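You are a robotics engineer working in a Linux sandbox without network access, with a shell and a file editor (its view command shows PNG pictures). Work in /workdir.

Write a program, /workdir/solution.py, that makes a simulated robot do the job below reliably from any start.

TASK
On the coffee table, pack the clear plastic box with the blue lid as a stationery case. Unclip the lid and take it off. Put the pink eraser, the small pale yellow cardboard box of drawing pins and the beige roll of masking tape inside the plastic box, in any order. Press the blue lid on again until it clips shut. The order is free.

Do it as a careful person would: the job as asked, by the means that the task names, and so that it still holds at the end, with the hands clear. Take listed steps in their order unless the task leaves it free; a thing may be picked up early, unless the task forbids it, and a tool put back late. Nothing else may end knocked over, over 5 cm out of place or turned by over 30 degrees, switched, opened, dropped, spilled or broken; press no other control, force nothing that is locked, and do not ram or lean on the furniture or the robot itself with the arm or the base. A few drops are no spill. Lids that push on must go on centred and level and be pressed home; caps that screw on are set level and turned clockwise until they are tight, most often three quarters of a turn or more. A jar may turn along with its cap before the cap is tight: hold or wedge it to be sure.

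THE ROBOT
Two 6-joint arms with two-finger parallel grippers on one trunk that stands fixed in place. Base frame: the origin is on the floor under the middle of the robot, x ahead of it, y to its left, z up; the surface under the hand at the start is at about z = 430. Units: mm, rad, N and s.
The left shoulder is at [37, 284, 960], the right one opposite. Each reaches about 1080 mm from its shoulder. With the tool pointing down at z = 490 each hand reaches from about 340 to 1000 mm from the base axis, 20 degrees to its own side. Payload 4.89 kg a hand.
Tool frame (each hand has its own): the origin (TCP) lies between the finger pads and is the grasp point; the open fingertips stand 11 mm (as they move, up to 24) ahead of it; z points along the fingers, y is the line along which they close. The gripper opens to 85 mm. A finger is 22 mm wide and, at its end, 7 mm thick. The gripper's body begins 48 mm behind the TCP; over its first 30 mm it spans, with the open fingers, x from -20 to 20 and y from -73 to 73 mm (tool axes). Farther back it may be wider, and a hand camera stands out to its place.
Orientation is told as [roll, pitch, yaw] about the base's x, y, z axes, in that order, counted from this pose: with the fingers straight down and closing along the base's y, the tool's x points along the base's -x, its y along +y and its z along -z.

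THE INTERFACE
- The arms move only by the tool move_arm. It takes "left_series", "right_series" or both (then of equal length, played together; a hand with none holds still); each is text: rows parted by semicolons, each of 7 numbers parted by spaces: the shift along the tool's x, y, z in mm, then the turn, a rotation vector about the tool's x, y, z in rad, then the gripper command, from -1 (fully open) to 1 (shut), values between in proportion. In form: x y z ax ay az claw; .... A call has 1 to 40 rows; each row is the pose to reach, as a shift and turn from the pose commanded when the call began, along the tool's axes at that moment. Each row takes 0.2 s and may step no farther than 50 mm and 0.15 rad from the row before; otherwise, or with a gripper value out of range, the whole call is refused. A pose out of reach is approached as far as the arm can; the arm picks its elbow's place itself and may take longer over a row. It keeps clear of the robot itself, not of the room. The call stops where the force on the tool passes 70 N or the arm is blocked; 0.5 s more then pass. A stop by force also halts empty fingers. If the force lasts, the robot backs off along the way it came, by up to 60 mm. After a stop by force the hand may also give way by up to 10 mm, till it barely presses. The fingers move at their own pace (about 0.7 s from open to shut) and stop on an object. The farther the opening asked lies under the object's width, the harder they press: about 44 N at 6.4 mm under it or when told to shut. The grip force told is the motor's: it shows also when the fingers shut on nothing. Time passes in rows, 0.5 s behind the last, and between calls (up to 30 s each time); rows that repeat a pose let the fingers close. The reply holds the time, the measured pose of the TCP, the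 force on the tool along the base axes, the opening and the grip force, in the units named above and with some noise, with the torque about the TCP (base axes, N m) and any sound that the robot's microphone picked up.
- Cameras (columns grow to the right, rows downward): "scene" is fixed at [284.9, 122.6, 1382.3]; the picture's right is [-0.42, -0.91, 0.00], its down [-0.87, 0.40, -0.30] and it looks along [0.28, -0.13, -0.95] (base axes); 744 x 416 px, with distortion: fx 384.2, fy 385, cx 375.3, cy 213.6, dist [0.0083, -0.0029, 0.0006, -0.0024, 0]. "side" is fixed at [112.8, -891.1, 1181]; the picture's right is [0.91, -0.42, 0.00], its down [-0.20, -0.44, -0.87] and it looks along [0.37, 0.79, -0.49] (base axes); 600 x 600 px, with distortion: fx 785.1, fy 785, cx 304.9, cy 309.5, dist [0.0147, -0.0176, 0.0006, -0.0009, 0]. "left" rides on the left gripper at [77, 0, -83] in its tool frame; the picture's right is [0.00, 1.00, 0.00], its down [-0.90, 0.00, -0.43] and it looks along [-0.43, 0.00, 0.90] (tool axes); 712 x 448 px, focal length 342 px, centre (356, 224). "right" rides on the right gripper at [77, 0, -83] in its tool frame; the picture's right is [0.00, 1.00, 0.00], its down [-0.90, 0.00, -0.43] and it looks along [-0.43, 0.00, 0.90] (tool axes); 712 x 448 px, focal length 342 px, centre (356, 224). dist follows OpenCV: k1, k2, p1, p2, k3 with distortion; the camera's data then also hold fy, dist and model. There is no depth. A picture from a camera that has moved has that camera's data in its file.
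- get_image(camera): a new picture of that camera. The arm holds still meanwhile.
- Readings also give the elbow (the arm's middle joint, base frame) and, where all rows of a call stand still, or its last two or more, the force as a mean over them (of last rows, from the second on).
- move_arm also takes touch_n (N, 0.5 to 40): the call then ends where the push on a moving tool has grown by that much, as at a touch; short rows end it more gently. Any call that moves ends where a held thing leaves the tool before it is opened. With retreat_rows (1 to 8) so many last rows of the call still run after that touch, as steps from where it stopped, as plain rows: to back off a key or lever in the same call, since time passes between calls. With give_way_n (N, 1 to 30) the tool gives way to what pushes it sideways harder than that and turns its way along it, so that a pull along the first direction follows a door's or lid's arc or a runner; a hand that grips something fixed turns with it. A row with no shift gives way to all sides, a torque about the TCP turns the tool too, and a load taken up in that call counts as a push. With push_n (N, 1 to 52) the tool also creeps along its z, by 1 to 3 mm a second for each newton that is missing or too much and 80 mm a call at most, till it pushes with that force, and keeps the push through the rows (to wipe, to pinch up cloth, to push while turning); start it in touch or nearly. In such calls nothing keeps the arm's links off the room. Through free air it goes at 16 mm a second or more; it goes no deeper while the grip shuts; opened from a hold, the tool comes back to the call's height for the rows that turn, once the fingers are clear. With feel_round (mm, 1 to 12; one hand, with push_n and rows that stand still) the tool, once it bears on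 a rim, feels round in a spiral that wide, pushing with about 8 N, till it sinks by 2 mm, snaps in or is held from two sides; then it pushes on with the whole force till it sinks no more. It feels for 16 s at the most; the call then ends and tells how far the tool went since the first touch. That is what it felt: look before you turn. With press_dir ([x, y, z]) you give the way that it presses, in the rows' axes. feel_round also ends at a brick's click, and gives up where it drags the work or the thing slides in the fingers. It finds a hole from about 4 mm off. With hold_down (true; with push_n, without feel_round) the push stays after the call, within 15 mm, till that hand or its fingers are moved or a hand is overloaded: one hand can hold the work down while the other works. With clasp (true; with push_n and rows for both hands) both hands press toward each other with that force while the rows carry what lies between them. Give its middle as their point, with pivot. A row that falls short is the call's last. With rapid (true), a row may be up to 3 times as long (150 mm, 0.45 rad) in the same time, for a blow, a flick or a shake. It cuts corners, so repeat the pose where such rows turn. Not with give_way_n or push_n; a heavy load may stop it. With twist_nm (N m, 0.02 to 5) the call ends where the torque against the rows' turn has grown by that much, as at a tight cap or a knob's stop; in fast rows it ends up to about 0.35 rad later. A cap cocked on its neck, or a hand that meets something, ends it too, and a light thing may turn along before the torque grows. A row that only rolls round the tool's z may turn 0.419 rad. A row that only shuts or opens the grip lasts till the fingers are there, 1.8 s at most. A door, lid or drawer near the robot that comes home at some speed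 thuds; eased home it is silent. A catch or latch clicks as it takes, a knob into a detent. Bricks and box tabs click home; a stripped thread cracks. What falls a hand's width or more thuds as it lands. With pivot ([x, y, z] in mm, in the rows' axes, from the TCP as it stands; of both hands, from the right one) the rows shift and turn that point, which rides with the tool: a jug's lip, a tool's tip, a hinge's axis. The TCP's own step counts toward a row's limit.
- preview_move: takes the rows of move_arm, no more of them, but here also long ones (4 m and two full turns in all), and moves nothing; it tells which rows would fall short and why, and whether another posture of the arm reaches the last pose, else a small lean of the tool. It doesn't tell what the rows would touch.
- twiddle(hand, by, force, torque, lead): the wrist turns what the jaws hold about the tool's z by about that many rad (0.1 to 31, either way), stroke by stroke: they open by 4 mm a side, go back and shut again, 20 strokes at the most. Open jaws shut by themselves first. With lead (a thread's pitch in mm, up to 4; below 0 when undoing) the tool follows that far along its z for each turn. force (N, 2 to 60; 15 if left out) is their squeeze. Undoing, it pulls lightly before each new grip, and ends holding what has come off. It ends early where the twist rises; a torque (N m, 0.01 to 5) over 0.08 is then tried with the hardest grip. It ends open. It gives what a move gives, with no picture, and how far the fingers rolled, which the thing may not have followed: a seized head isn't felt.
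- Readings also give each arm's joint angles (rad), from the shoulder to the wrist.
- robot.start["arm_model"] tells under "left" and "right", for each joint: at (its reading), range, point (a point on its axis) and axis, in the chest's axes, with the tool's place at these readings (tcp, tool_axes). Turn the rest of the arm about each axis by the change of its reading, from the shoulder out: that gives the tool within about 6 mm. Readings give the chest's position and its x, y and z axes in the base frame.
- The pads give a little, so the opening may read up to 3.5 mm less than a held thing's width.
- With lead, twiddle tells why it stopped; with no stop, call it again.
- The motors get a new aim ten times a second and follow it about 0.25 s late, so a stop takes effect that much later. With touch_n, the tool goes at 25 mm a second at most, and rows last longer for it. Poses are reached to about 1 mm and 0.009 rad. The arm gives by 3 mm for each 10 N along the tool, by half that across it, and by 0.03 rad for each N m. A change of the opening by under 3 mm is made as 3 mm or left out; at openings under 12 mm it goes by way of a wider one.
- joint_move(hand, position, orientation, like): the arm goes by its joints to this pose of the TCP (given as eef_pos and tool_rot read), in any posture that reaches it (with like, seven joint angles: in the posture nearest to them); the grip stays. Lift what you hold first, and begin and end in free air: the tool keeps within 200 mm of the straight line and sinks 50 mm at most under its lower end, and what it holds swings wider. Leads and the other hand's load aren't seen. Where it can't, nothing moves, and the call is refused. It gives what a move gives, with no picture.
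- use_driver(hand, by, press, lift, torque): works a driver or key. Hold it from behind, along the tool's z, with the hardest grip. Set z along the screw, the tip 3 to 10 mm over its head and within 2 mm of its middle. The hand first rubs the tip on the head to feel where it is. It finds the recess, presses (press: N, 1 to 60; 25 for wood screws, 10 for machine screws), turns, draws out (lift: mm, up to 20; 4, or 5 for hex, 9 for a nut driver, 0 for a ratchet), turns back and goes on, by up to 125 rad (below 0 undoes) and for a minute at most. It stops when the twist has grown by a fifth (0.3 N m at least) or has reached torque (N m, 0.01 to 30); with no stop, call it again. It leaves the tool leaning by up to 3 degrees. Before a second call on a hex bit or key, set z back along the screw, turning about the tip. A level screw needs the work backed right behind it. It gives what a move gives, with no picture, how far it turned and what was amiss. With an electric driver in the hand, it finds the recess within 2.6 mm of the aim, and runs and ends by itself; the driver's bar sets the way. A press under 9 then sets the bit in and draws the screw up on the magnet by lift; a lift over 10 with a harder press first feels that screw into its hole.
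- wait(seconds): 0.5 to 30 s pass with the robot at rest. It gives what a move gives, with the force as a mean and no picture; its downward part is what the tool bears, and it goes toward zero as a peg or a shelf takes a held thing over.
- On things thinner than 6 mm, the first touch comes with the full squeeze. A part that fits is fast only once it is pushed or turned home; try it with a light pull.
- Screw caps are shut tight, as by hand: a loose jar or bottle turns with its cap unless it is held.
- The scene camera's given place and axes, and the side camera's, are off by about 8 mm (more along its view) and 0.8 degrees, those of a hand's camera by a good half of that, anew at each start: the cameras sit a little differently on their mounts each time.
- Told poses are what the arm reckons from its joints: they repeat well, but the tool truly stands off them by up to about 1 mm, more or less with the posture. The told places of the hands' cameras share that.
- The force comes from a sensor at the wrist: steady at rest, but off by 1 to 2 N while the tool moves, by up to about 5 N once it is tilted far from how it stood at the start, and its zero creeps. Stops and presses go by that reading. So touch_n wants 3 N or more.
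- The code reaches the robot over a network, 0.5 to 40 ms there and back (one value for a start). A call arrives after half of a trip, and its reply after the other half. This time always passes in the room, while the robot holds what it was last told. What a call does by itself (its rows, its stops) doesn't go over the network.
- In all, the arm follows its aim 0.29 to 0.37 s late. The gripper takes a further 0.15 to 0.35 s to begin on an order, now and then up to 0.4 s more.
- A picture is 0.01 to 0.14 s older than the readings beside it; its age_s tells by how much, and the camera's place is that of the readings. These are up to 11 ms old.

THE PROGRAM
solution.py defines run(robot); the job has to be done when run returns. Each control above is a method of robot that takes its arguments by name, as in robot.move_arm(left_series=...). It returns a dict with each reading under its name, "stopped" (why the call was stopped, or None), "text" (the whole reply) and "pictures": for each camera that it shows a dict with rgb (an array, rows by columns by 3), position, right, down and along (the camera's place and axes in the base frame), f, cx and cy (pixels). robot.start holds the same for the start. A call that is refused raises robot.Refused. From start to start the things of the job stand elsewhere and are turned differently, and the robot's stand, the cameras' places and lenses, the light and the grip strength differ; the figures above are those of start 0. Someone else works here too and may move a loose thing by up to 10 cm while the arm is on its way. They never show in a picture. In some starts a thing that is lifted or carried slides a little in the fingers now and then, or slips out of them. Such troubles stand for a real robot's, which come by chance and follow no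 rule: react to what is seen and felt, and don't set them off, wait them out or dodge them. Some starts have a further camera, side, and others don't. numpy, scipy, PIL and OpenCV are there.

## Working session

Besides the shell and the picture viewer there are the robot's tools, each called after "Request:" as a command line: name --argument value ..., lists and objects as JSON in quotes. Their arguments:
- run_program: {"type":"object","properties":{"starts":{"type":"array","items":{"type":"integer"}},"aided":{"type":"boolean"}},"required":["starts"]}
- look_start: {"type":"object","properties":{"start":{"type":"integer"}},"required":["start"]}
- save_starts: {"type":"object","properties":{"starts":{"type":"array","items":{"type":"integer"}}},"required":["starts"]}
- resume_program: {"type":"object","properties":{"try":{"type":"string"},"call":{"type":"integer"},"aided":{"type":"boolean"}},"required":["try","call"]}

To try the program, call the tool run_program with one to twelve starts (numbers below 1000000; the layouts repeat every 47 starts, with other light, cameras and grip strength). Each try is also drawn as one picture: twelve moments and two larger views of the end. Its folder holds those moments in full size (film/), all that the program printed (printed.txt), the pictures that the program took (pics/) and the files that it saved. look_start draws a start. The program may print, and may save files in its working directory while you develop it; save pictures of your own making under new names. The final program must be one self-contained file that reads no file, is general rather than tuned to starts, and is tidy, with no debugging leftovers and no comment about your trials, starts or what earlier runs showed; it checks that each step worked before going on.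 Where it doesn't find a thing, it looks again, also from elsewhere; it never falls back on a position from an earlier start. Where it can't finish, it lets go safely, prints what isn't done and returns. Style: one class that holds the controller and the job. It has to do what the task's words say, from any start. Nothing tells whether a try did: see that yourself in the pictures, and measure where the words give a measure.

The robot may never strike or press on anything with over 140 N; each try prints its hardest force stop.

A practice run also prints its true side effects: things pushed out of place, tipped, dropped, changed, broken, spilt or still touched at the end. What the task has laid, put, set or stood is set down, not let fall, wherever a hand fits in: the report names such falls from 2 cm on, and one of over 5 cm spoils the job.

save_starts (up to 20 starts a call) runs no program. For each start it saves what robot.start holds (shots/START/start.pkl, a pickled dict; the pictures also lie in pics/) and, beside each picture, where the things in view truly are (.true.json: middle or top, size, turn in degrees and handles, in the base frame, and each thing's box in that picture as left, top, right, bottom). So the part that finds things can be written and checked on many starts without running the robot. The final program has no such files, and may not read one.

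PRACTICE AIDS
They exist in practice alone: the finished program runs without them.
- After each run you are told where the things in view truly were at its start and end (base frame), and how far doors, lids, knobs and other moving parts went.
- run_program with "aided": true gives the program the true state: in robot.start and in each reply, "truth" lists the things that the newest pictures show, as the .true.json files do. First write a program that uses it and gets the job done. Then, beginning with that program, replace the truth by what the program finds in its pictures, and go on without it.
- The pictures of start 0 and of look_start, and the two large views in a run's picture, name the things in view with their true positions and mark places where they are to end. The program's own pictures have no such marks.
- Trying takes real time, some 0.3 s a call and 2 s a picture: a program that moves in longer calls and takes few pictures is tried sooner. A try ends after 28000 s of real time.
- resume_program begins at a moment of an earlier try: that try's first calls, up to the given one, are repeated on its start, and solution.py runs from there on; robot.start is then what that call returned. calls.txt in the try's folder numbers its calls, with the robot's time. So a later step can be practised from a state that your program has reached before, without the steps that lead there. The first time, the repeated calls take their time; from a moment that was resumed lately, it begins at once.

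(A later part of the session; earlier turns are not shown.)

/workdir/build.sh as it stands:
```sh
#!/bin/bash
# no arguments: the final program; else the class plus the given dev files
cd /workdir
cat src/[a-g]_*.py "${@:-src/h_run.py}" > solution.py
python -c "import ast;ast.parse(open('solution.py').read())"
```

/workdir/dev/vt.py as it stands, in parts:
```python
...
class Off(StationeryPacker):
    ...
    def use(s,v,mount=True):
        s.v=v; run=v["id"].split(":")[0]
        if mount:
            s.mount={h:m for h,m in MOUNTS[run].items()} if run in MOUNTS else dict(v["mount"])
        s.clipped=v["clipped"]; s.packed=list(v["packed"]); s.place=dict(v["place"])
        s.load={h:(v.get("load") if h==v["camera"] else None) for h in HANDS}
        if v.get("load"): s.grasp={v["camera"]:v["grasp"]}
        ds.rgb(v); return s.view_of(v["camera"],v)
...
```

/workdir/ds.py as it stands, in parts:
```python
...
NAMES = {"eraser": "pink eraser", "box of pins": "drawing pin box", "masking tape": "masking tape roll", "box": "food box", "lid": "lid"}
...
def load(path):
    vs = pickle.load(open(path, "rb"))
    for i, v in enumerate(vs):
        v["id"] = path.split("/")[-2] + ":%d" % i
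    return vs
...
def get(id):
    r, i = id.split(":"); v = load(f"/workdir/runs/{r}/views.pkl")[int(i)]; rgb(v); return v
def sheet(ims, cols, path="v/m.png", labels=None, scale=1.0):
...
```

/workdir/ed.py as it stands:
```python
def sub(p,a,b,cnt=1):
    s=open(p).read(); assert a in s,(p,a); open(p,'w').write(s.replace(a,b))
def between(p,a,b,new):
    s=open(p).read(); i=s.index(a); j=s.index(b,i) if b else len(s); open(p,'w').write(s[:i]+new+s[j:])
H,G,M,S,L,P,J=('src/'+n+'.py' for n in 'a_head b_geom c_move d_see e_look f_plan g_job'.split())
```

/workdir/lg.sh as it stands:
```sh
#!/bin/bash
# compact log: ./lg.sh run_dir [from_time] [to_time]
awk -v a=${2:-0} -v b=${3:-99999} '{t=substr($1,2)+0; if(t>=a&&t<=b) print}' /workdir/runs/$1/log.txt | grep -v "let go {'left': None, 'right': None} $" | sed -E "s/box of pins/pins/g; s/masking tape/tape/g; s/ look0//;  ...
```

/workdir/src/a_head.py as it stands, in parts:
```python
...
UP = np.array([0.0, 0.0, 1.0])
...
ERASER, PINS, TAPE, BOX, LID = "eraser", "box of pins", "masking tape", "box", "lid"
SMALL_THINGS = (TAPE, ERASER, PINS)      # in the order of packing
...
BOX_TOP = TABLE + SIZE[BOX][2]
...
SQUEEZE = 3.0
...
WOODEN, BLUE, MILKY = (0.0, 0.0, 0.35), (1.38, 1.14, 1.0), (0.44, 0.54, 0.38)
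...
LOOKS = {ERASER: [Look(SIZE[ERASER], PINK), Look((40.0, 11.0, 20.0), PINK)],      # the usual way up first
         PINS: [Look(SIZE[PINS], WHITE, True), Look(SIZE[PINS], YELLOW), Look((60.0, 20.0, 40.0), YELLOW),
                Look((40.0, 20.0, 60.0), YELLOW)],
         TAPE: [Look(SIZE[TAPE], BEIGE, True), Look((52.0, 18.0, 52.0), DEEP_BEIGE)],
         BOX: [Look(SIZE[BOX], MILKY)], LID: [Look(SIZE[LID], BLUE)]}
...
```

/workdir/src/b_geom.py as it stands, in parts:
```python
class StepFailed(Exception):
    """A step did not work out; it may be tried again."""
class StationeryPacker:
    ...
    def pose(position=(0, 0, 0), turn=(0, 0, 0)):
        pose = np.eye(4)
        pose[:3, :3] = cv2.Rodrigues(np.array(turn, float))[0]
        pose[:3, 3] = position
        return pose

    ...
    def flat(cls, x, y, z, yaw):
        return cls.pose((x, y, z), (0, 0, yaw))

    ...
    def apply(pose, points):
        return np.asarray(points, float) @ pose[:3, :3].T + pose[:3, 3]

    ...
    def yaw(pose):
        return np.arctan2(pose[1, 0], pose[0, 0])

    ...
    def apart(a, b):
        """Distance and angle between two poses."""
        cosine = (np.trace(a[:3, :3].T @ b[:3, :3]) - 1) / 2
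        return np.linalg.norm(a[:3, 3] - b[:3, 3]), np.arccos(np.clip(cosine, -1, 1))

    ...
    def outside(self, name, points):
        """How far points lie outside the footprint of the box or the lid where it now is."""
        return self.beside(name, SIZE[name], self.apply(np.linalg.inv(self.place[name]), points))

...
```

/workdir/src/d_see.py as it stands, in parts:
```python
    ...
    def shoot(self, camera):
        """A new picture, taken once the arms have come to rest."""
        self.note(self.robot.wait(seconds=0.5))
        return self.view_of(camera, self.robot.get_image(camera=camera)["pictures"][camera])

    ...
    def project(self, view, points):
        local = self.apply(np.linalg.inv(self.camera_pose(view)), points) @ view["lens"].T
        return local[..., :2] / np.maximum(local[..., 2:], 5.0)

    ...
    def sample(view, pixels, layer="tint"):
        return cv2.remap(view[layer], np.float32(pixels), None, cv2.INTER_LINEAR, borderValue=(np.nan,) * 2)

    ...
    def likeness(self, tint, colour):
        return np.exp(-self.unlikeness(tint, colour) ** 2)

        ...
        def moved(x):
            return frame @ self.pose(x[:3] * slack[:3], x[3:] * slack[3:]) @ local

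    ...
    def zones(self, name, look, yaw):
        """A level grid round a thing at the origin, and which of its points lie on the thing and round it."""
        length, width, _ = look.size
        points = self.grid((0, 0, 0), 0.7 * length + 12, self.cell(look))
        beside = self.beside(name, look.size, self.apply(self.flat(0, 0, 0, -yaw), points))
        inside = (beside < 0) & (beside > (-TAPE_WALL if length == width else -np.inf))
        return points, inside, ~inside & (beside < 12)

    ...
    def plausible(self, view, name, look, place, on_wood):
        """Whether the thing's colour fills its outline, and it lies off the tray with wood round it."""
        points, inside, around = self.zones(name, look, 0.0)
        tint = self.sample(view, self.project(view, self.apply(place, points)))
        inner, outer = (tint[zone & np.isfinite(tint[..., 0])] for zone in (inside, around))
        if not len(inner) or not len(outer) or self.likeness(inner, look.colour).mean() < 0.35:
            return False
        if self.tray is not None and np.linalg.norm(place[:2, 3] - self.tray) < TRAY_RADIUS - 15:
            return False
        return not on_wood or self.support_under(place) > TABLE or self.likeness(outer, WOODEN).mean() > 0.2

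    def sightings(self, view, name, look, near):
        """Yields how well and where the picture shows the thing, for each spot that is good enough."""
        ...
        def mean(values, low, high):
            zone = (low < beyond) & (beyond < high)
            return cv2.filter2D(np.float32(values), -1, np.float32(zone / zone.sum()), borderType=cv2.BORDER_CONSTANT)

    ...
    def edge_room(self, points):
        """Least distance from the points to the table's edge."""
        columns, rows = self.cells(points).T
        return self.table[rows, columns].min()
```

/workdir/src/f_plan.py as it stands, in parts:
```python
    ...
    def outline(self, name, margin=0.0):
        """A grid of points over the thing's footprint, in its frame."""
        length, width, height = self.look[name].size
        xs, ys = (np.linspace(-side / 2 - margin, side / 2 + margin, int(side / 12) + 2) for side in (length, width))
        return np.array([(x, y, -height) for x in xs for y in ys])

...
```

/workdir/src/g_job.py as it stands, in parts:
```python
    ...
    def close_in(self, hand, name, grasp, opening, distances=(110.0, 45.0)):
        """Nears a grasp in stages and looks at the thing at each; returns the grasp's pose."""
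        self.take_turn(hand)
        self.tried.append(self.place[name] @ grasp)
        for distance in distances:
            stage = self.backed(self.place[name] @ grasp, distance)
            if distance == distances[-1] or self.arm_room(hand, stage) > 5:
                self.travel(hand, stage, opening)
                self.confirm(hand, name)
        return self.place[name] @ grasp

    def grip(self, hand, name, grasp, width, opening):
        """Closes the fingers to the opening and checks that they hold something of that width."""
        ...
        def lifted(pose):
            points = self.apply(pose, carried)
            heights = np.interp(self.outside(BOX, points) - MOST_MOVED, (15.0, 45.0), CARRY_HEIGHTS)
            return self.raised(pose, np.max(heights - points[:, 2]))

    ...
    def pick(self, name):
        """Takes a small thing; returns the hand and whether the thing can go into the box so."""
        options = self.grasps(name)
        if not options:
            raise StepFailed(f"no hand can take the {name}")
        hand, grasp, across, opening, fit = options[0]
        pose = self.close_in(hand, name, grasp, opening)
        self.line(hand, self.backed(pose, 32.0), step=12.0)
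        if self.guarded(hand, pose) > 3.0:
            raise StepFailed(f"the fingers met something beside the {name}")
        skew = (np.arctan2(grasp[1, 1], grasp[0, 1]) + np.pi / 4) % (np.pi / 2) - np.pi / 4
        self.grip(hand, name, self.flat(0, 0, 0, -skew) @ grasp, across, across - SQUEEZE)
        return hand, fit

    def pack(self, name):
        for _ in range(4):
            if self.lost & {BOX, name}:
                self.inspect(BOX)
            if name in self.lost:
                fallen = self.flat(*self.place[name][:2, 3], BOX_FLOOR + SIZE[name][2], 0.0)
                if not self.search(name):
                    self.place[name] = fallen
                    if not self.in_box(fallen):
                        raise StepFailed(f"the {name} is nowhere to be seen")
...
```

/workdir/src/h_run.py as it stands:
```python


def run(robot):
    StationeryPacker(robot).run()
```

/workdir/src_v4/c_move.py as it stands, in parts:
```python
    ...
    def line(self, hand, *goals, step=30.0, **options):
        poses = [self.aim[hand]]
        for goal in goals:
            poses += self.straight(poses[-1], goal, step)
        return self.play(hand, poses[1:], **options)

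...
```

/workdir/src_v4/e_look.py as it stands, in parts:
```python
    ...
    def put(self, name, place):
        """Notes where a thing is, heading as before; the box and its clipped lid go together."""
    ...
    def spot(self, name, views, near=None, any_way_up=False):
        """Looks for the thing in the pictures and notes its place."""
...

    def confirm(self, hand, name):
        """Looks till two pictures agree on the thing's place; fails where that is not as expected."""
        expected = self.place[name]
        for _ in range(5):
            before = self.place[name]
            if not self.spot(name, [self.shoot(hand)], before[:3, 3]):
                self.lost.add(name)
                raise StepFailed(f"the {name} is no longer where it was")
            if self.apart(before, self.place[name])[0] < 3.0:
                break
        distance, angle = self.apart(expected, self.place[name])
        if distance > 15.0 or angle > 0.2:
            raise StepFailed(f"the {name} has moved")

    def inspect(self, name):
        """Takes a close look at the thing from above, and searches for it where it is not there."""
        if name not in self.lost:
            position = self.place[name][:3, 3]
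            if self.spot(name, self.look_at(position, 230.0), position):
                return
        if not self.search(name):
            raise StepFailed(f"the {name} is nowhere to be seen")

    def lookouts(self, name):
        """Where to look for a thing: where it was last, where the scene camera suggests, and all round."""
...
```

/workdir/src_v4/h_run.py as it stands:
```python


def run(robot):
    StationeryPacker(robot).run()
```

View /workdir/v/m.png

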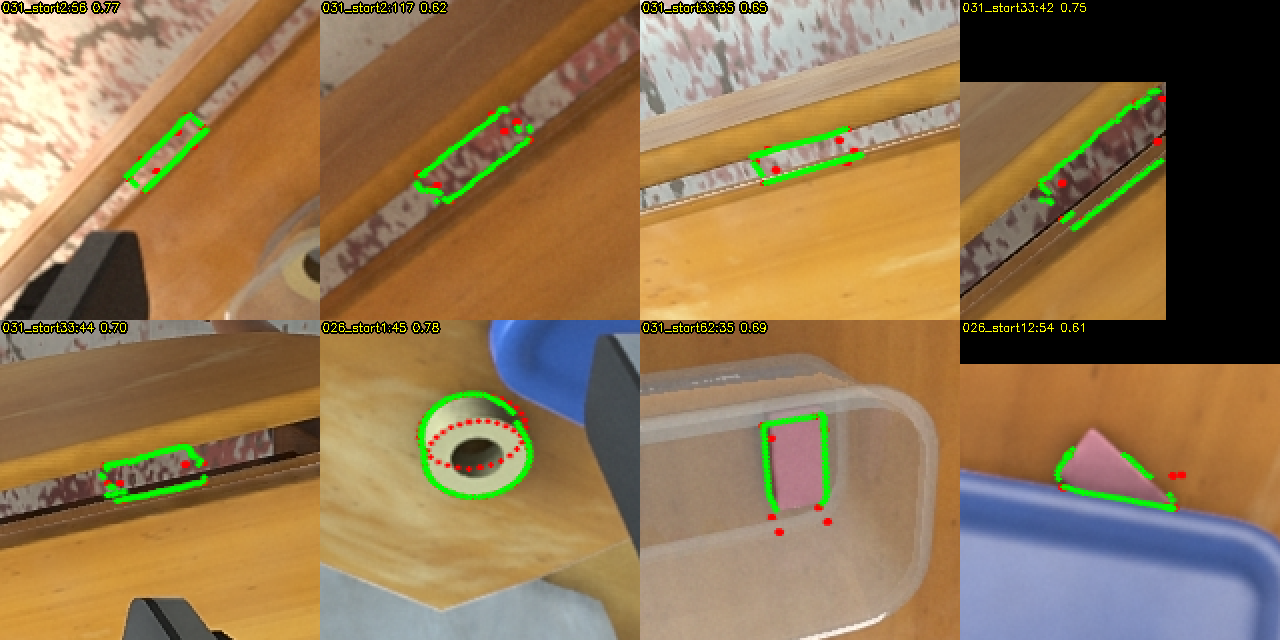

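```bash
cd /workdir/dev && cat > v14.py <<'EOF'
from vt import *
import glob
j=Off(); np.set_printoptions(precision=2)
def stats(view,name,look,place):
    points,inside,around=j.zones(name,look,0.0)
    tint=j.sample(view,j.project(view,j.apply(place,points)))
    inner,outer=(tint[z&np.isfinite(tint[...,0])] for z in (inside,around))
    return j.likeness(inner,look.colour).mean(), j.likeness(outer,WOODEN).mean(), j.likeness(outer,look.colour).mean()
for id in "031_start2:56 031_start2:117 031_start2:146 031_start33:35 031_start33:42 031_start33:44 031_start33:116 031_start33:177".split():
    v=ds.get(id); view=j.use(v); j.tray=v["tray"]; j.lost=set(v["lost"])|{ERASER}
    s,k,p=max([(s+0.08*(k==0),k,p) for k,l in enumerate(LOOKS[ERASER]) for s,p in j.sightings(view,ERASER,l,None)],key=lambda e:e[0])
    j.table=pickle.load(open("/workdir/runs/%s/table.pkl"%id.split(":")[0],"rb"))[0]
    print(id,k,np.array(stats(view,ERASER,LOOKS[ERASER][k],p)),j.edge_room(p[None,:3,3]))
res=[]
for path in sorted(glob.glob("/workdir/runs/03[01]_start*/views.pkl")+glob.glob("/workdir/runs/02[456]_start*/views.pkl")):
    r=[]
    for v in ds.load(path)[:40]:
        if v["camera"]=="scene" or ERASER not in v["place"] or ERASER in v["lost"] or ERASER in v["packed"] or v.get("load") or not v["mount"]["left"].any(): continue
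        if not any("eraser" in s for s in v["stack"]): continue
        view=j.use(v); j.tray=v["tray"]; j.lost=set(v["lost"])
        ss=list(j.sightings(view,ERASER,j.look[ERASER],v["place"][ERASER][:3,3]))
        if ss: r.append(stats(view,ERASER,j.look[ERASER],max(ss,key=lambda e:e[0])[1]))
    if r: res.append(np.min(r,0))
print(np.sort(np.array(res)[:,0])); print(np.sort(np.array(res)[:,1]))
EOF
python v14.py
```

```text
031_start2:56 1 [0.38 0.75 0.08] 0.0
031_start2:117 1 [0.51 0.54 0.17] 0.0
031_start2:146 1 [0.52 0.53 0.18] 0.0
031_start33:35 1 [0.44 0.72 0.1 ] 0.0
031_start33:42 0 [0.5  0.55 0.23] 0.0
031_start33:44 1 [0.44 0.44 0.28] 0.0
031_start33:116 1 [0.41 0.43 0.1 ] 0.0
031_start33:177 0 [0.49 0.53 0.24] 0.0
[0.69 0.69 0.83 0.88 0.88 0.91 0.91 0.91 0.92 0.92 0.92 0.93 0.93 0.93 0.93 0.95]
[0.03 0.37 0.66 0.71 0.79 0.79 0.8  0.8  0.84 0.85 0.85 0.88 0.89 0.89 0.91 0.92]
```

```bash
cd /workdir && cat > /tmp/x.py <<'EOF'
from ed import *
sub(S,'''        if not len(inner) or not len(outer) or self.likeness(inner, look.colour).mean() < 0.35:
''','''        fill = 0.35 if self.table is None or self.edge_room(place[None, :3, 3]) > 0 else 0.65
        if not len(inner) or not len(outer) or self.likeness(inner, look.colour).mean() < fill:
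''')
sub(S,'''        """Whether the thing's colour fills its outline, and it lies off the tray with wood round it."""''','''        """Whether the thing lies off the tray with wood round it, and its colour fills its outline.

        Beyond the table's edge, where the patterned rug shows, the colour has to be purer.
        """''')
EOF
python /tmp/x.py; cat dev/mock.py | head -30; cd dev; timeout 550 python mock.py 0 2>&1 | tail; cd ..; ./build.sh dev/log.py dev/x5.py
```

```text
"""A crude stand-in for the robot, to smoke-test the program offline."""
exec(open('/workdir/dev/off.py').read())
K=StationeryPacker
def rgb_of(c):
    g=np.exp(c[0]/2+WOOD[0]); b=g*np.exp(c[1]+WOOD[1]); v=np.array([1,g,b]); return tuple(float(x) for x in v/v.max()*200-8)
class Mock:
    class Refused(Exception): pass
    def __init__(s,n,events=()):
        s.start=start(n); s.j=j=job(n); s.tool={h:j.tool(h) for h in HANDS}; s.gap={h:85.0 for h in HANDS}; s.held={h:None for h in HANDS}
        s.p=dict(j.place); s.look=dict(j.look); s.table=j.place[BOX].copy(); s.t=0; s.clipped=True; s.events=list(events); s.rows=0
    def reply(s,stopped=None,text=""):
        r=dict(time=s.t,stopped=stopped,text=text)
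        for h in HANDS:
            T=s.tool[h]@np.diag([-1.,1,-1,1])
            r.update({h+"_eef_pos":T[:3,3].copy(),h+"_tool_rot":Rotation.from_matrix(T[:3,:3]).as_euler("xyz"),h+"_finger_gap":s.gap[h],h+"_gripper_force":20. if s.held[h] else 0.,h+"_wrist_force":np.zeros(3)})
        return r
    def wait(s,seconds): s.t+=seconds; return s.reply()
    def foot(s,n): return K.apply(s.p[n],np.vstack(s.j.shape(n,s.look[n]._replace(top_only=False))))[:,2].min()
    def over(s,n,p): return K.beside(n,SIZE[n],K.apply(np.linalg.inv(s.p[n]),p))<0
    def settle(s,n):
        p=s.p[n]; z=TABLE+s.look[n].size[2]
        if n!=BOX and s.over(BOX,p[:3,3]): z+=41.5 if n==LID else 4
        if n==LID and p[2,2]<0.2: s.p[n]=K.flat(*p[:2,3],z,K.yaw(p)) if p[2,2]>-0.9 else K.flat(*p[:2,3],TABLE,K.yaw(p))@K.pose(turn=(np.pi,0,0)); return
        s.p[n]=s.p[BOX]@K.pose((0,0,8.3)) if n==LID and z>490 and K.apart(p,s.p[BOX])[0]<20 else K.flat(*p[:2,3],z,K.yaw(p))
    def move_arm(s,touch_n=None,**kw):
        (key,series),=kw.items(); h=key[:-7]; origin=s.tool[h]; rows=[np.array(r.split(),float) for r in series.split(";")]; text=""; assert len(rows)<=40
        for r in rows:
            T=origin@K.pose(r[:3],r[3:6]); d,a=K.apart(s.tool[h],T); assert d<=50 and a<=0.15,(d,a); s.t+=0.2
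            old=s.tool[h]; s.tool[h]=T; want=(1-r[6])/2*85; tips=K.apply(T,(0,0,K.fingertip(s.gap[h])))
            if s.held[h]:
0 t212 pictures 41 clipped True {'masking tape': array([-14.,   0., -39.]), 'eraser': array([ 45.,  -0., -46.]), 'box of pins': array([ 15.,  -0., -37.])} box moved 0
```

Request:
run_program --starts '[2,61,68]' --aided true

```text
start 2: the program ran to its end; ended at 668 s after 414 calls; force stops 0; side effects: food box was pushed out of place; picture: runs/032_start2/film.png
truly, at the start (base frame, mm): food box middle [622.0, -85.0, 460.0], turned -135.0 degrees; pink eraser middle [723.0, -165.0, 435.0], turned 127.0 degrees; drawing pin box middle [458.0, -90.0, 440.0], turned -7.0 degrees; masking tape roll middle [569.0, 257.0, 439.0], turned -30.0 degrees; tied bunch of tulips middle [918.0, -341.0, 678.0], turned -135.0 degrees; frosted candle glass middle [844.0, -387.0, 472.0], turned -135.0 degrees; glass jar with ribbon middle [918.0, -341.0, 521.0], turned -160.0 degrees; lid middle [622.0, -85.0, 489.0], turned -135.0 degrees; round silver tray middle [953.0, -348.0, 441.0], turned -135.0 degrees
truly, at the end (base frame, mm): food box middle [658.0, -84.0, 460.0], turned 167.0 degrees; pink eraser middle [705.0, -95.0, 457.0], turned 77.0 degrees; drawing pin box middle [672.0, -87.0, 462.0], turned 78.0 degrees; masking tape roll middle [689.0, -88.0, 443.0], turned -111.0 degrees
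truly, parts that move: hearth-side table leaf turns from 0 (shut) to 90 (open) degrees: -0 at the start, -0 to -0 on the way, -0 at the end; sofa-side table leaf turns from 0 (shut) to 90 (open) degrees: -0 at the start, -0 to -0 on the way, -0 at the end
Trying again: the masking tape is no longer where it was.
let go masking tape at v -52 -> [-17. -93. -52.] tilt 180 [430.0, 448.0] 
Trying again: the masking tape slipped out of the fingers.
let go eraser at v 46 -> [ 34.  57. -56.] tilt 180 [430.0, 441.0] 
Trying again: the eraser slipped out of the fingers.
Trying again: the fingers missed the eraser.
Trying again: the eraser has moved.
Trying again: the fingers met something beside the eraser.
Trying again: the fingers met something beside the eraser.
let go box of pins at v -57 -> [   3. -121.  -51.] tilt 180 [430.0, 450.0] 
Trying again: the box of pins slipped out of the fingers.
let go lid at v -55 -> [ 15. -69. -21.] tilt 44 [430.0, 510.0] 
Trying again: the lid slipped out of the fingers.

start 61: the program ran to its end; ended at 825 s after 527 calls; force stops 0; side effects: none; picture: runs/032_start61/film.png
truly, at the start (base frame, mm): food box middle [683.0, 41.0, 460.0], turned -135.0 degrees; pink eraser middle [615.0, -88.0, 435.0], turned 41.0 degrees; drawing pin box middle [578.0, 129.0, 440.0], turned -60.0 degrees; masking tape roll middle [777.0, 264.0, 439.0], turned 96.0 degrees; lid middle [683.0, 41.0, 489.0], turned -135.0 degrees; tied bunch of tulips middle [979.0, -215.0, 678.0], turned -135.0 degrees
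truly, at the end (base frame, mm): food box middle [679.0, 69.0, 460.0], turned -136.0 degrees; pink eraser middle [715.0, 104.0, 439.0], turned -46.0 degrees; drawing pin box middle [689.0, 81.0, 454.0], turned -46.0 degrees; masking tape roll middle [648.0, 41.0, 443.0], turned 36.0 degrees
truly, parts that move: hearth-side table leaf turns from 0 (shut) to 90 (open) degrees: -0 at the start, -0 to -0 on the way, -0 at the end; sofa-side table leaf turns from 0 (shut) to 90 (open) degrees: -0 at the start, -0 to -0 on the way, -0 at the end
let go masking tape at v 44 -> [-19.  45.   9.] tilt 0 [491.0, 509.0] 
Trying again: the masking tape slipped out of the fingers.
let go eraser at v 46 -> [ 38.  52. -56.] tilt 180 [430.0, 441.0] 
Trying again: the eraser slipped out of the fingers.
Trying again: the eraser slipped out of the fingers.
Trying again: the eraser slipped out of the fingers.
Trying again: the eraser is no longer where it was.
Trying again: the fingers met something beside the eraser.
let go box of pins at v 49 -> [ 51.  63. -41.] tilt 90 [430.0, 470.0] 
Trying again: the box of pins slipped out of the fingers.
Trying again: the box of pins is no longer where it was.
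let go lid at v -64 -> [ 46. -72. -23.] tilt 41 [430.0, 507.0] 
Trying again: the lid slipped out of the fingers.
Trying again: the lid slipped out of the fingers.

start 68: the program ran to its end; ended at 697 s after 428 calls; force stops 0; side effects: none; picture: runs/032_start68/film.png
truly, at the start (base frame, mm): food box middle [644.0, 80.0, 460.0], turned -135.0 degrees; pink eraser middle [481.0, -68.0, 435.0], turned 46.0 degrees; drawing pin box middle [416.0, 97.0, 440.0], turned 85.0 degrees; masking tape roll middle [526.0, 154.0, 439.0], turned -13.0 degrees; tied bunch of tulips middle [940.0, -176.0, 678.0], turned -135.0 degrees; frosted candle glass middle [866.0, -222.0, 472.0], turned -135.0 degrees; glass jar with ribbon middle [940.0, -176.0, 521.0], turned -160.0 degrees; lid middle [644.0, 80.0, 489.0], turned -135.0 degrees; round silver tray middle [975.0, -183.0, 441.0], turned -135.0 degrees
truly, at the end (base frame, mm): food box middle [635.0, 77.0, 460.0], turned -135.0 degrees; pink eraser middle [669.0, 113.0, 439.0], turned 135.0 degrees; drawing pin box middle [646.0, 88.0, 444.0], turned 135.0 degrees; masking tape roll middle [605.0, 47.0, 443.0], turned 172.0 degrees
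truly, parts that move: hearth-side table leaf turns from 0 (shut) to 90 (open) degrees: -0 at the start, -0 to -0 on the way, -0 at the end; sofa-side table leaf turns from 0 (shut) to 90 (open) degrees: -0 at the start, -0 to -0 on the way, -0 at the end
let go masking tape at v -54 -> [-31. 137. -52.] tilt 0 [430.0, 448.0] (stale)
Trying again: the masking tape slipped out of the fingers.
let go eraser at v 40 -> [35. 42.  5.] tilt 0 [491.0, 502.0] 
Trying again: the eraser slipped out of the fingers.
Trying again: the box of pins is no longer where it was.
let go box of pins at v 50 -> [ -9.  68. -31.] tilt 90 [430.0, 490.0] 
Trying again: the box of pins slipped out of the fingers.
Trying again: the box of pins is no longer where it was.
let go lid at v -67 -> [ -7. -72. -21.] tilt 44 [430.0, 510.0] 
Trying again: the lid slipped out of the fingers.
```

```bash
cd /workdir && ./lg.sh 032_start2 150 470 | grep -v "confirm" | cut -c1-150 | head -90
```

```text
t156 let go {'left': None, 'right': None} the tape is no longer where it was
t163 spot box v22 inspect [0.98, 0.98] [622.3 -85.3 491. ] err [0.7 -0.3 0. ] y0
t169 spot tape v23 search [0.93] [654.8 232.6 448. ] err [-0.3 -1.8 0. ] y0
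t172 spot tape v24 search [0.87] [655.1 233.6 448. ] err [-0.6 -0.8 0. ] y0
t184 grip left tape gap 51.9 16.8
t194 FUMBLE tape
t194 let go {'left': 'tape', 'right': None} the tape slipped out of the fingers
t200 spot box v28 inspect [0.92, 0.92] [621.2 -85.5 491. ] err [1.6 -0.9 0. ] y0
t202 spot tape v29 search [0.95] [674.2 -163.8 448. ] err [1.8 0.8 0. ] y0 TILT 180
t206 spot tape v30 search [0.91] [674.7 -163.1 448. ] err [1.3 0.1 0. ] y0 TILT 180
t217 grip left tape gap 51.9 16.9
t221 spot box v33 watch_box [0.79] [620.8 -85.2 491. ] err [1.7 -1.4 0. ] y1
t233 spot box v34 put_in [0.95, 0.95] [619.7 -86.2 491. ] err [1. -0.8 0. ] y-0
t233 spot tape v34 spot_in_box [0.93, 0.93] [609.8 -96.8 452. ] err [1.2 0.9 0. ] y0 TILT 180
t245 STEP pack eraser
t265 grip right eraser gap 19.2 11.5
t273 FUMBLE eraser
t273 let go {'left': None, 'right': 'eraser'} the eraser slipped out of the fingers
t279 spot box v38 inspect [0.96, 0.96] [617.5 -89.2 491. ] err [0.4 -0.2 0. ] y-0
t282 spot eraser v39 search [0.94] [603.1 -22.3 441. ] err [-0.1 0.3 0. ] y-0 TILT 180
t286 spot eraser v40 search [0.92] [602.9 -21.7 441. ] err [0.1 -0.3 0. ] y0 TILT 180
t305 let go {'left': None, 'right': None} the fingers missed the eraser
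t322 grip left eraser gap 40.5 16.7
t322 set down eraser [150. 30.]
t334 touch in set_down left left 4.3 [695.6 45.5 461.2]
t346 let go {'left': None, 'right': None} the eraser has moved
t354 touch in pick right left 17.5 [702.3 37. 474.6]
t354 let go {'left': None, 'right': None} the fingers met something beside the eraser
t374 touch in pick left left 43.8 [706.2 36. 500.7]
t374 let go {'left': None, 'right': None} the fingers met something beside the eraser
t396 grip right eraser gap 19.2 11.9
t403 spot box v53 watch_box [] MISSED
t406 spot box v54 watch_box [] MISSED
t410 spot box v55 watch_box [0.77] [662. -81.4 491. ] err [-0.1 0.4 0. ] y-0
t414 spot box v56 watch_box [0.93] [661.9 -79.8 491. ] err [0.4 -1.2 0. ] y-0
t420 touch in put_in right left 18.0 [697.9 -93.2 481.5]
t426 spot box v57 put_in [0.93, 0.93] [661.2 -80.4 491. ] err [0.9 -0.4 0. ] y-0
t426 spot eraser v57 spot_in_box [0.8] [712.5 -94.9 445. ] err [-1.8 -5. -18. ] y-1 TILT 180
t426 STEP pack pins
t440 grip right pins gap 39.6 10.1
t452 FUMBLE pins
t452 let go {'left': None, 'right': 'pins'} the pins slipped out of the fingers
t458 spot box v61 inspect [0.96, 0.96] [661.8 -80.4 491. ] err [0.3 -0.6 0. ] y-0
t461 spot pins v62 search [0.83] [635.3 -200.5 450. ] look1 err [-1.7 0.4 0. ] y1 TILT 180
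t465 spot pins v63 search [0.79] [635.7 -199.6 450. ] look1 err [-0.7 0.1 0. ] y-1 TILT 180
```

```bash
cd /workdir && ./lg.sh 032_start61 230 600 | grep -v "confirm" | cut -c1-150 | head -80
```

```text
t240 FUMBLE eraser
t240 let go {'left': None, 'right': 'eraser'} the eraser slipped out of the fingers
t247 spot box v33 inspect [0.95, 0.95] [680.5 37.7 491. ] err [0.6 -0.1 0. ] y0
t249 spot eraser v34 search [] MISSED
t264 spot eraser v36 search [0.84, 0.58] [673.9 104.6 441. ] err [-1.6 1. 0. ] y0 TILT 180
t267 spot eraser v37 search [0.9] [673.3 105. 441. ] err [-1.2 0.4 0. ] y0 TILT 180
t279 grip left eraser gap 41.6 13.3
t279 set down eraser [90. 105.]
t281 stopped in row 4 (left hand): the held thing left the tool
t281 let go {'left': 'eraser', 'right': None} the eraser slipped out of the fingers
t288 spot box v40 inspect [0.94, 0.94] [681.1 38. 491. ] 
t291 spot eraser v41 search [0.94, 0.7] [671.2 106.4 441. ] 
t294 spot eraser v42 search [0.93] [671.2 106.9 441. ] 
t306 grip left eraser gap 41.6 15.9
t306 set down eraser [90. 105.]
t307 stopped in row 3 (left hand): the held thing left the tool
t307 let go {'left': 'eraser', 'right': None} the eraser slipped out of the fingers
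t314 spot box v45 inspect [0.94, 0.94] [681.1 37.9 491. ] 
t317 spot eraser v46 search [0.95, 0.7] [676.7 110.4 441. ] 
t320 spot eraser v47 search [0.94] [676.8 110.7 441. ] 
t328 let go {'left': None, 'right': None} the eraser is no longer where it was
t335 spot box v50 inspect [0.96, 0.96] [681.4 38. 491. ] 
t338 spot eraser v51 search [0.93, 0.68] [676.7 110.4 441. ] 
t341 spot eraser v52 search [0.96, 0.61] [677. 110.9 441. ] 
t358 grip left eraser gap 39.2 5.1
t358 set down eraser [90. 105.]
t382 touch in pick left left 6.5 [674.4 180.5 465.2]
t382 let go {'left': None, 'right': None} the fingers met something beside the eraser
t400 grip left eraser gap 19.5 7.1
t405 spot box v59 watch_box [0.64] [685.7 69.6 491. ] err [-0.9 0.1 0. ] y0
t408 spot box v60 watch_box [0.95] [686.2 69.8 491. ] err [-1.4 0.2 0. ] y0
t414 touch in put_in left left 1.3 [709.5 100.8 464.4]
t420 spot box v61 put_in [0.8, 0.8] [685.8 69.5 491. ] err [-0.9 0.2 0. ] y-0
t420 spot eraser v61 spot_in_box [0.59] [727.5 97.5 445. ] err [9.9 0.9 0. ] y0 TILT 180
t420 STEP pack pins
t432 grip left pins gap 39.7 7.3
t438 FUMBLE pins
t438 let go {'left': 'pins', 'right': None} the pins slipped out of the fingers
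t445 spot box v65 inspect [0.96, 0.96] [685.5 69.3 491. ] err [-0.6 0.2 0. ] y0
t448 spot pins v66 search [] MISSED
t458 spot pins v68 search [] MISSED
t466 spot pins v69 search [] MISSED
t471 spot pins v70 search [0.78] [681.1 149.2 470. ] look2 err [1. -2.1 0. ] y-2 TILT 90
t474 spot pins v71 search [0.84, 0.59] [680.8 150.4 470. ] look2 err [1.6 -0.9 0. ] y-1 TILT 90
t479 let go {'left': None, 'right': None} the pins is no longer where it was
t482 spot box v73 inspect [0.96, 0.96] [685.5 69.6 491. ] err [-0.8 -0. 0. ] y0
t485 spot pins v74 search [] MISSED
t495 spot pins v76 search [] MISSED
t503 spot pins v77 search [] MISSED
t508 spot pins v78 search [0.82] [681. 149.3 470. ] look2 err [1. -1.9 0. ] y-2 TILT 90
t511 spot pins v79 search [0.82, 0.6] [680.8 150.7 470. ] look2 err [1.8 -0.8 0. ] y-1 TILT 90
t530 grip right pins gap 59.5 6.9
t530 set down pins [-0. 105.]
t538 touch in set_down right left 0.9 [610.1 146. 457.7]
t555 grip right pins gap 20.0 9.8
t562 spot box v84 watch_box [0.98, 0.72] [684.2 69.9 491. ] err [-0.1 -1.2 0. ] y0
t568 touch in put_in right left 6.1 [695.2 80.1 471.2]
t574 spot box v85 put_in [0.9, 0.9] [684.4 69.6 491. ] err [0. -0.8 0. ] y0
t574 spot pins v85 spot_in_box [0.68, 0.68] [696.9 76.6 474. ] look2 err [4.5 -1.7 0. ] y-1 TILT 90
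t574 STEP shut_box
t578 spot lid v86 inspect [0.78, 0.77] [884.2 32.7 457. ] err [0. -1.1 0. ] y-0
t578 lid grasp left long lean 0 fit True cost 15
t594 touch in pinch_lid left left 10.2 [856. 61.3 476.1]
t597 grip left lid gap 12.0 33.6
```

```bash
cd /workdir/dev && cat > v15.py <<'EOF'
from vt import *
j=Off()
for r,a,b in (("032_start2",38,55),("032_start61",36,60)):
    vs=ds.load(f"/workdir/runs/{r}/views.pkl")
    for v in vs[a:b]:
        if "tool" not in v: continue
        t=v["truth"].get("food box"); e=v["truth"].get("pink eraser")
        T=np.linalg.inv(v["place"][BOX])@v["tool"]
        E=np.linalg.inv(v["place"][BOX])@v["place"][ERASER]
        if v["stack"][0].startswith("confirm") or v["stack"][0].startswith("look_past"):
            print(v["id"],"t%d"%v["time"],v["camera"][0],t and (t["centre"][:2],t["yaw"],t["tilt"]),"er",E[:2,3],round(np.degrees(j.yaw(E))),"z",T[:3,2].round(2)*10,"y",T[:3,1].round(2)*10,"gap",v["gap"])
EOF
python v15.py; cd ..; python - <<'EOF'
import ds
ims=[];lab=[]
for id in "032_start2:42 032_start2:44 032_start2:46 032_start2:48 032_start61:39 032_start61:54 032_start61:56 032_start61:58".split():
    v=ds.get(id); ims.append(v["rgb"]); lab.append(id+" t%d"%v["time"])
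ds.sheet(ims,4,"v/m.png",lab,scale=0.55)
EOF
```

```text
032_start2:41 t294 l ([618.0, -89.0], -135.0, 0) er [37.3 58.1] 140 z [-2.  -5.5 -8.1] y [ 9.4 -3.4  0. ] gap 64.0
032_start2:42 t296 l ([618.0, -89.0], -135.0, 0) er [35.9 59.8] 141 z [-1.9 -5.5 -8.1] y [ 9.5 -3.3  0. ] gap 64.0
032_start2:43 t312 l ([618.0, -89.0], -135.0, 0) er [36.7 62.6] 141 z [-1.4 -3.8 -9.1] y [ 9.4 -3.3 -0. ] gap 64.0
032_start2:44 t313 l ([618.0, -89.0], -135.0, 0) er [36.  58.1] 140 z [-1.4 -3.8 -9.1] y [ 9.4 -3.3 -0. ] gap 64.0
032_start2:45 t315 l ([618.0, -89.0], -135.0, 0) er [36.  58.1] 140 z [-1.4 -3.8 -9.1] y [ 9.4 -3.3 -0. ] gap 64.0
032_start2:46 t345 r ([683.0, -35.0], -168.0, 0) er [150.  30.] 180 z [  0.  -0. -10.] y [-0. 10. -0.] gap 36.4
032_start2:47 t348 r ([683.0, -35.0], -168.0, 0) er [150.1  29.2] 164 z [ -0.   0. -10.] y [2.8 9.6 0. ] gap 36.4
032_start2:48 t351 r ([679.0, -34.0], -169.0, 26) er [149.9  29.4] 165 z [ -0.   0. -10.] y [2.6 9.6 0. ] gap 37.7
032_start2:49 t369 l ([674.0, -16.0], 174.0, 81) er [149.2  29.7] 165 z [  0.  -0. -10.] y [-2.7 -9.6  0. ] gap 36.0
032_start2:50 t371 l ([674.0, -16.0], 173.0, 81) er [149.4  29.7] 164 z [ -0.   -0.1 -10. ] y [-2.7 -9.6  0.1] gap 36.0
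032_start2:51 t388 r ([675.0, -17.0], 173.0, 81) er [150.1  29.4] 164 z [-2.   0.6 -9.8] y [2.8 9.6 0. ] gap 36.4
032_start2:52 t391 r ([675.0, -17.0], 173.0, 81) er [150.9  29.6] 163 z [-2.   0.6 -9.8] y [2.9 9.6 0. ] gap 36.4
032_start2:53 t402 r ([662.0, -81.0], 167.0, 0) er [150.3  29.7] 164 z [ 3.3  2.1 -9.2] y [9.4 0.  3.4] gap 19.2
032_start2:54 t405 r ([662.0, -81.0], 167.0, 0) er [150.3  29.7] 164 z [ 3.3  2.1 -9.2] y [9.4 0.  3.4] gap 19.2
032_start61:38 t270 l ([681.0, 38.0], -135.0, 0) er [42.8 52.6] 154 z [-0.6 -5.9 -8.1] y [ 9.9 -1.   0. ] gap 64.0
032_start61:39 t273 l ([681.0, 38.0], -135.0, 0) er [42.7 52.8] 159 z [-0.1 -5.9 -8.1] y [10.  -0.1  0. ] gap 64.0
032_start61:43 t297 l None er [41.7 55.7] 154 z [-0.7 -5.8 -8.1] y [ 9.9 -1.1 -0. ] gap 64.3
032_start61:44 t300 l None er [41.7 55.7] 159 z [-0.2 -5.9 -8.1] y [10.  -0.2 -0. ] gap 64.3
032_start61:48 t324 l None er [48.5 54.5] 157 z [-2.8 -6.9 -6.7] y [ 9.2 -3.8  0. ] gap 55.7
032_start61:49 t327 l None er [48.6 54.5] 161 z [-2.4 -7.  -6.7] y [ 9.5 -3.2  0. ] gap 55.7
032_start61:53 t350 l None er [48.4 54.6] 158 z [-2.8 -6.9 -6.7] y [-9.2  3.8  0. ] gap 56.3
032_start61:54 t353 l None er [48.1 54. ] 157 z [-2.9 -6.8 -6.7] y [-9.2  3.9 -0. ] gap 56.3
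032_start61:55 t375 l ([685.0, 71.0], -135.0, 0) er [ 90. 105.] 180 z [-2.  -0.  -9.8] y [-0. 10. -0.] gap 36.0
032_start61:56 t378 l ([685.0, 71.0], -135.0, 0) er [ 89.8 105.8] 180 z [-2.  -0.  -9.8] y [-0. 10. -0.] gap 36.0
032_start61:57 t392 l ([685.0, 69.0], -136.0, 0) er [ 89.3 106.2] 180 z [-2.1  0.  -9.8] y [ -0. -10.  -0.] gap 36.0
032_start61:58 t395 l ([685.0, 69.0], -136.0, 0) er [ 89.9 105.4] 180 z [-2.1  0.  -9.8] y [ -0. -10.  -0.] gap 36.0
032_start61:59 t405 l ([685.0, 69.0], -136.0, 0) er [ 90.  105.4] 180 z [ 3.3 -2.1 -9.2] y [ 9.4 -0.   3.4] gap 19.5
```

View /workdir/v/m.png

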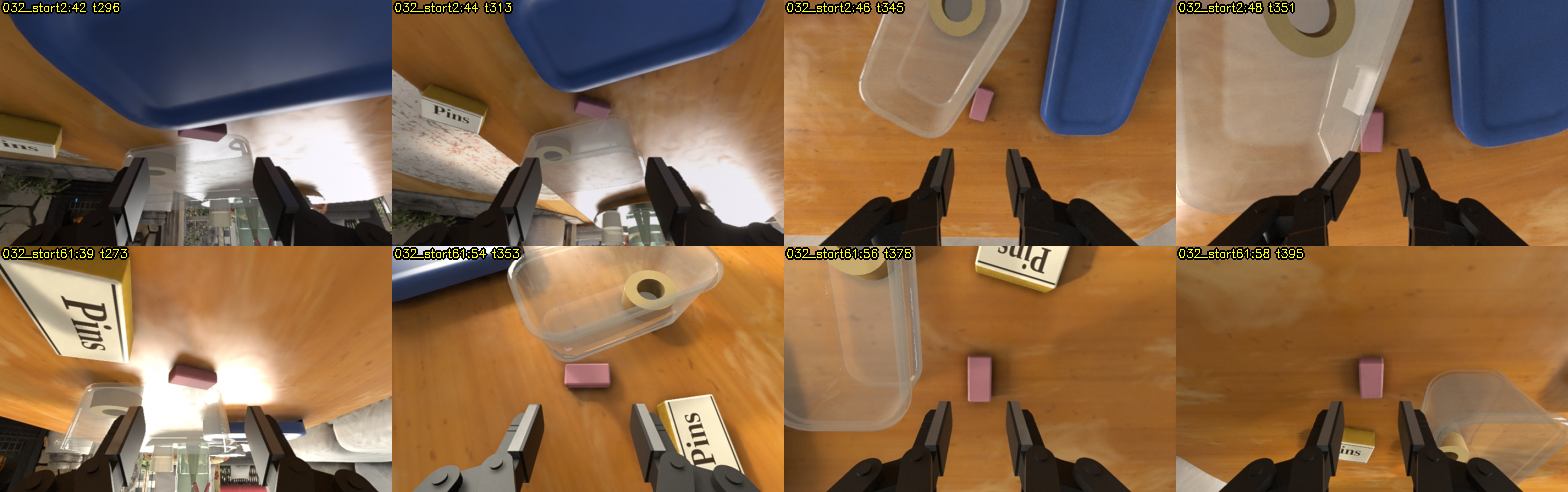

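```bash
cd /workdir && cat > /tmp/x.py <<'EOF'
from ed import *
sub(J,'''        self.grip(hand, name, self.flat(0, 0, 0, -skew) @ grasp, across, across - SQUEEZE)
        return hand, fit
''','''        self.grip(hand, name, self.flat(0, 0, 0, -skew) @ grasp, across, across - SQUEEZE)
        self.draw_clear(hand, name)
        return hand, fit

    def draw_clear(self, hand, name):
        """Draws the held thing out from under the box's rim, where it would catch when lifted."""
        nearest = min(self.apply(self.place[name], self.outline(name)), key=lambda point: self.outside(BOX, point))
        room = self.outside(BOX, nearest)
        if room < 10.0 and self.place[name][2, 3] < BOX_TOP:
            away = self.outside(BOX, nearest + np.eye(3)) - room
            self.line(hand, self.pose((10.0 - room) * away + 2.0 * UP) @ self.aim[hand], step=3.0)
''')
sub(J,'''                self.confirm(hand, name)
        return self.place[name] @ grasp
''','''                view = self.confirm(hand, name)
                if name in SMALL_THINGS:
                    self.check_neighbours(view)
        return self.place[name] @ grasp
''')
between(L,'    def confirm(self','    def inspect(','''    def confirm(self, hand, name):
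        """Looks till two pictures agree on the thing's place, and returns the last; fails where it has moved."""
        expected = self.place[name]
        for _ in range(5):
            before, view = self.place[name], self.shoot(hand)
            if not self.spot(name, [view], before[:3, 3]):
                self.lost.add(name)
                raise StepFailed(f"the {name} is no longer where it was")
            if self.apart(before, self.place[name])[0] < 3.0:
                break
        distance, angle = self.apart(expected, self.place[name])
        if distance > 15.0 or angle > 0.2:
            raise StepFailed(f"the {name} has moved")
        return view

    def check_neighbours(self, view):
        """Fails where the picture shows that the box or the lid has been moved, maybe into the hand's way."""
        for name in {LID} if self.clipped else {BOX, LID} - self.lost:
            before = self.place[name]
            if self.spot(name, [view], before[:3, 3]) and self.apart(before, self.place[name])[0] > 15.0:
                raise StepFailed(f"the {name} has moved")
            self.put(name, before)

''')
EOF
python /tmp/x.py; cd dev; cat > v16.py <<'EOF'
from vt import *
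import glob,sys
j=Off(); n=0; t0=time.time(); part=int(sys.argv[1])
for path in sorted(glob.glob("/workdir/runs/03[012]_start*/views.pkl"))[part::2]:
    for v in ds.load(path):
        if not any(v["stack"][0]=="confirm:"+s or v["stack"][1]=="confirm:"+s for s in SMALL_THINGS): continue
        view=j.use(v); j.tray=v["tray"]; j.lost=set(v["lost"]); n+=1
        try: j.check_neighbours(view)
        except StepFailed as e:
            nm=BOX if "box" in str(e) else LID
            print(v["id"],e,v["place"][nm][:3,3],j.place[nm][:3,3],v["truth"].get(ds.NAMES[nm],{}).get("centre"))
        v.pop("rgb")
    if time.time()-t0>500: break
print(n,"views",(time.time()-t0)/n)
EOF
(python v16.py 0 > /tmp/a0 2>&1 & python v16.py 1 > /tmp/a1 2>&1; wait); cat /tmp/a0 /tmp/a1
```

```text
032_start2:46 the box has moved [617.5 -89.2 491. ] [682.8 -34.6 491. ] [683.0, -35.0, 460.0]
032_start2:47 the box has moved [617.5 -89.2 491. ] [682.7 -34.3 491. ] [683.0, -35.0, 460.0]
98 views 0.14797478792618732
032_start61:55 the box has moved [681.4  38.  491. ] [686.  72. 491.] [685.0, 71.0, 460.0]
79 views 0.14421871342236484
```

```bash
cd /workdir && ./build.sh dev/log.py dev/x5.py && echo built
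```

```text
built
```

Request:
run_program --starts '[2,61,33]' --aided true

```text
start 2: the program ran to its end; ended at 616 s after 402 calls; force stops 0; side effects: none; picture: runs/033_start2/film.png
truly, at the start (base frame, mm): food box middle [622.0, -85.0, 460.0], turned -135.0 degrees; pink eraser middle [723.0, -165.0, 435.0], turned 127.0 degrees; drawing pin box middle [458.0, -90.0, 440.0], turned -7.0 degrees; masking tape roll middle [569.0, 257.0, 439.0], turned -30.0 degrees; tied bunch of tulips middle [918.0, -341.0, 678.0], turned -135.0 degrees; frosted candle glass middle [844.0, -387.0, 472.0], turned -135.0 degrees; glass jar with ribbon middle [918.0, -341.0, 521.0], turned -160.0 degrees; lid middle [622.0, -85.0, 489.0], turned -135.0 degrees; round silver tray middle [953.0, -348.0, 441.0], turned -135.0 degrees
truly, at the end (base frame, mm): food box middle [618.0, -90.0, 460.0], turned -135.0 degrees; pink eraser middle [654.0, -57.0, 439.0], turned -45.0 degrees; food box top [618.0, -90.0, 434.0], turned -135.0 degrees; drawing pin box middle [682.0, -150.0, 460.0], turned 135.0 degrees; masking tape roll middle [586.0, -120.0, 443.0], turned 141.0 degrees
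truly, parts that move: hearth-side table leaf turns from 0 (shut) to 90 (open) degrees: -0 at the start, -0 to -0 on the way, -0 at the end; sofa-side table leaf turns from 0 (shut) to 90 (open) degrees: -0 at the start, -0 to -0 on the way, -0 at the end
let go masking tape at v -52 -> [-18. -63. -35.] tilt 90 [425.0, 488.0] 
Trying again: the masking tape slipped out of the fingers.
let go eraser at v 46 -> [ 20.  56. -56.] tilt 180 [430.0, 441.0] 
Trying again: the eraser slipped out of the fingers.
Trying again: the fingers missed the eraser.
Trying again: the eraser has moved.
let go box of pins at v -57 -> [  4. -87. -31.] tilt 90 [430.0, 490.0] 
Trying again: the box of pins slipped out of the fingers.
Trying again: the box of pins is no longer where it was.
Trying again: the box of pins is no longer where it was.
Trying again: the box of pins is no longer where it was.
Trying again: the box of pins is no longer where it was.
Trying again: the box of pins is no longer where it was.
Trying again: the box of pins has moved.
Trying again: the box of pins is no longer where it was.
Giving up: the box of pins is no longer where it was. Not done: pack the box of pins, clip the lid on, put the box back.

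start 61: the program ran to its end; ended at 1280 s after 816 calls; force stops 0; side effects: none; picture: runs/033_start61/film.png
truly, at the start (base frame, mm): food box middle [683.0, 41.0, 460.0], turned -135.0 degrees; pink eraser middle [615.0, -88.0, 435.0], turned 41.0 degrees; drawing pin box middle [578.0, 129.0, 440.0], turned -60.0 degrees; masking tape roll middle [777.0, 264.0, 439.0], turned 96.0 degrees; lid middle [683.0, 41.0, 489.0], turned -135.0 degrees; tied bunch of tulips middle [979.0, -215.0, 678.0], turned -135.0 degrees
truly, at the end (base frame, mm): food box middle [683.0, 41.0, 460.0], turned -135.0 degrees; pink eraser middle [615.0, -88.0, 435.0], turned 41.0 degrees; food box top [683.0, 41.0, 434.0], turned -135.0 degrees; drawing pin box middle [578.0, 129.0, 440.0], turned -60.0 degrees; masking tape roll middle [611.0, 88.0, 449.0], turned 18.0 degrees
truly, parts that move: hearth-side table leaf turns from 0 (shut) to 90 (open) degrees: -0 at the start, -0 to -0 on the way, -0 at the end; sofa-side table leaf turns from 0 (shut) to 90 (open) degrees: -0 at the start, -0 to -0 on the way, -0 at the end; hearth-side leaf support slides from 0 (shut) to 150 (open) mm: 0 at the start, 0 to 0 on the way, 0 at the end
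let go masking tape at v 44 -> [-18.  85. -42.] tilt 154 [428.0, 471.0] 
Trying again: the masking tape slipped out of the fingers.
Trying again: the masking tape is nowhere to be seen.
Trying again: the masking tape is nowhere to be seen.
Trying again: the masking tape is nowhere to be seen.
Trying again: the masking tape is nowhere to be seen.
Trying again: the masking tape is nowhere to be seen.
Trying again: the masking tape is nowhere to be seen.
Trying again: the masking tape is nowhere to be seen.
Giving up: the masking tape is nowhere to be seen. Not done: pack the masking tape, pack the eraser, pack the box of pins, clip the lid on, put the box back.

start 33: the program ran to its end; ended at 550 s after 341 calls; force stops 0; side effects: none; picture: runs/033_start33/film.png
truly, at the start (base frame, mm): food box middle [808.0, -13.0, 460.0], turned -135.0 degrees; pink eraser middle [888.0, -206.0, 435.0], turned -132.0 degrees; drawing pin box middle [639.0, 233.0, 440.0], turned -75.0 degrees; masking tape roll middle [539.0, 75.0, 439.0], turned -119.0 degrees; lid middle [808.0, -13.0, 489.0], turned -135.0 degrees; hearth-side table leaf middle [629.0, -248.0, 298.0], turned to -0.0 degrees (shut 0.0, open 90.0); tied bunch of tulips middle [1103.0, -269.0, 678.0], turned -135.0 degrees
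truly, at the end (base frame, mm): food box middle [799.0, -14.0, 460.0], turned -135.0 degrees; pink eraser middle [833.0, 21.0, 439.0], turned 136.0 degrees; drawing pin box middle [810.0, -10.0, 466.0], turned -150.0 degrees; masking tape roll middle [769.0, -44.0, 447.0], turned -175.0 degrees
truly, parts that move: hearth-side table leaf turns from 0 (shut) to 90 (open) degrees: -0 at the start, -0 to -0 on the way, -0 at the end; sofa-side table leaf turns from 0 (shut) to 90 (open) degrees: -0 at the start, -0 to -0 on the way, -0 at the end
let go masking tape at v 38 -> [-29.  40.   9.] tilt 0 [491.0, 509.0] 
Trying again: the masking tape slipped out of the fingers.
let go eraser at v 48 -> [ 94.  71. -56.] tilt 0 [430.0, 441.0] 
Trying again: the eraser slipped out of the fingers.
let go box of pins at v -33 -> [ -2.  -9. -25.] tilt 90 [434.0, 498.0] 
Trying again: the box of pins slipped out of the fingers.
let go lid at v -61 -> [  5. -75. -22.] tilt 43 [430.0, 509.0] 
Trying again: the lid slipped out of the fingers.
```

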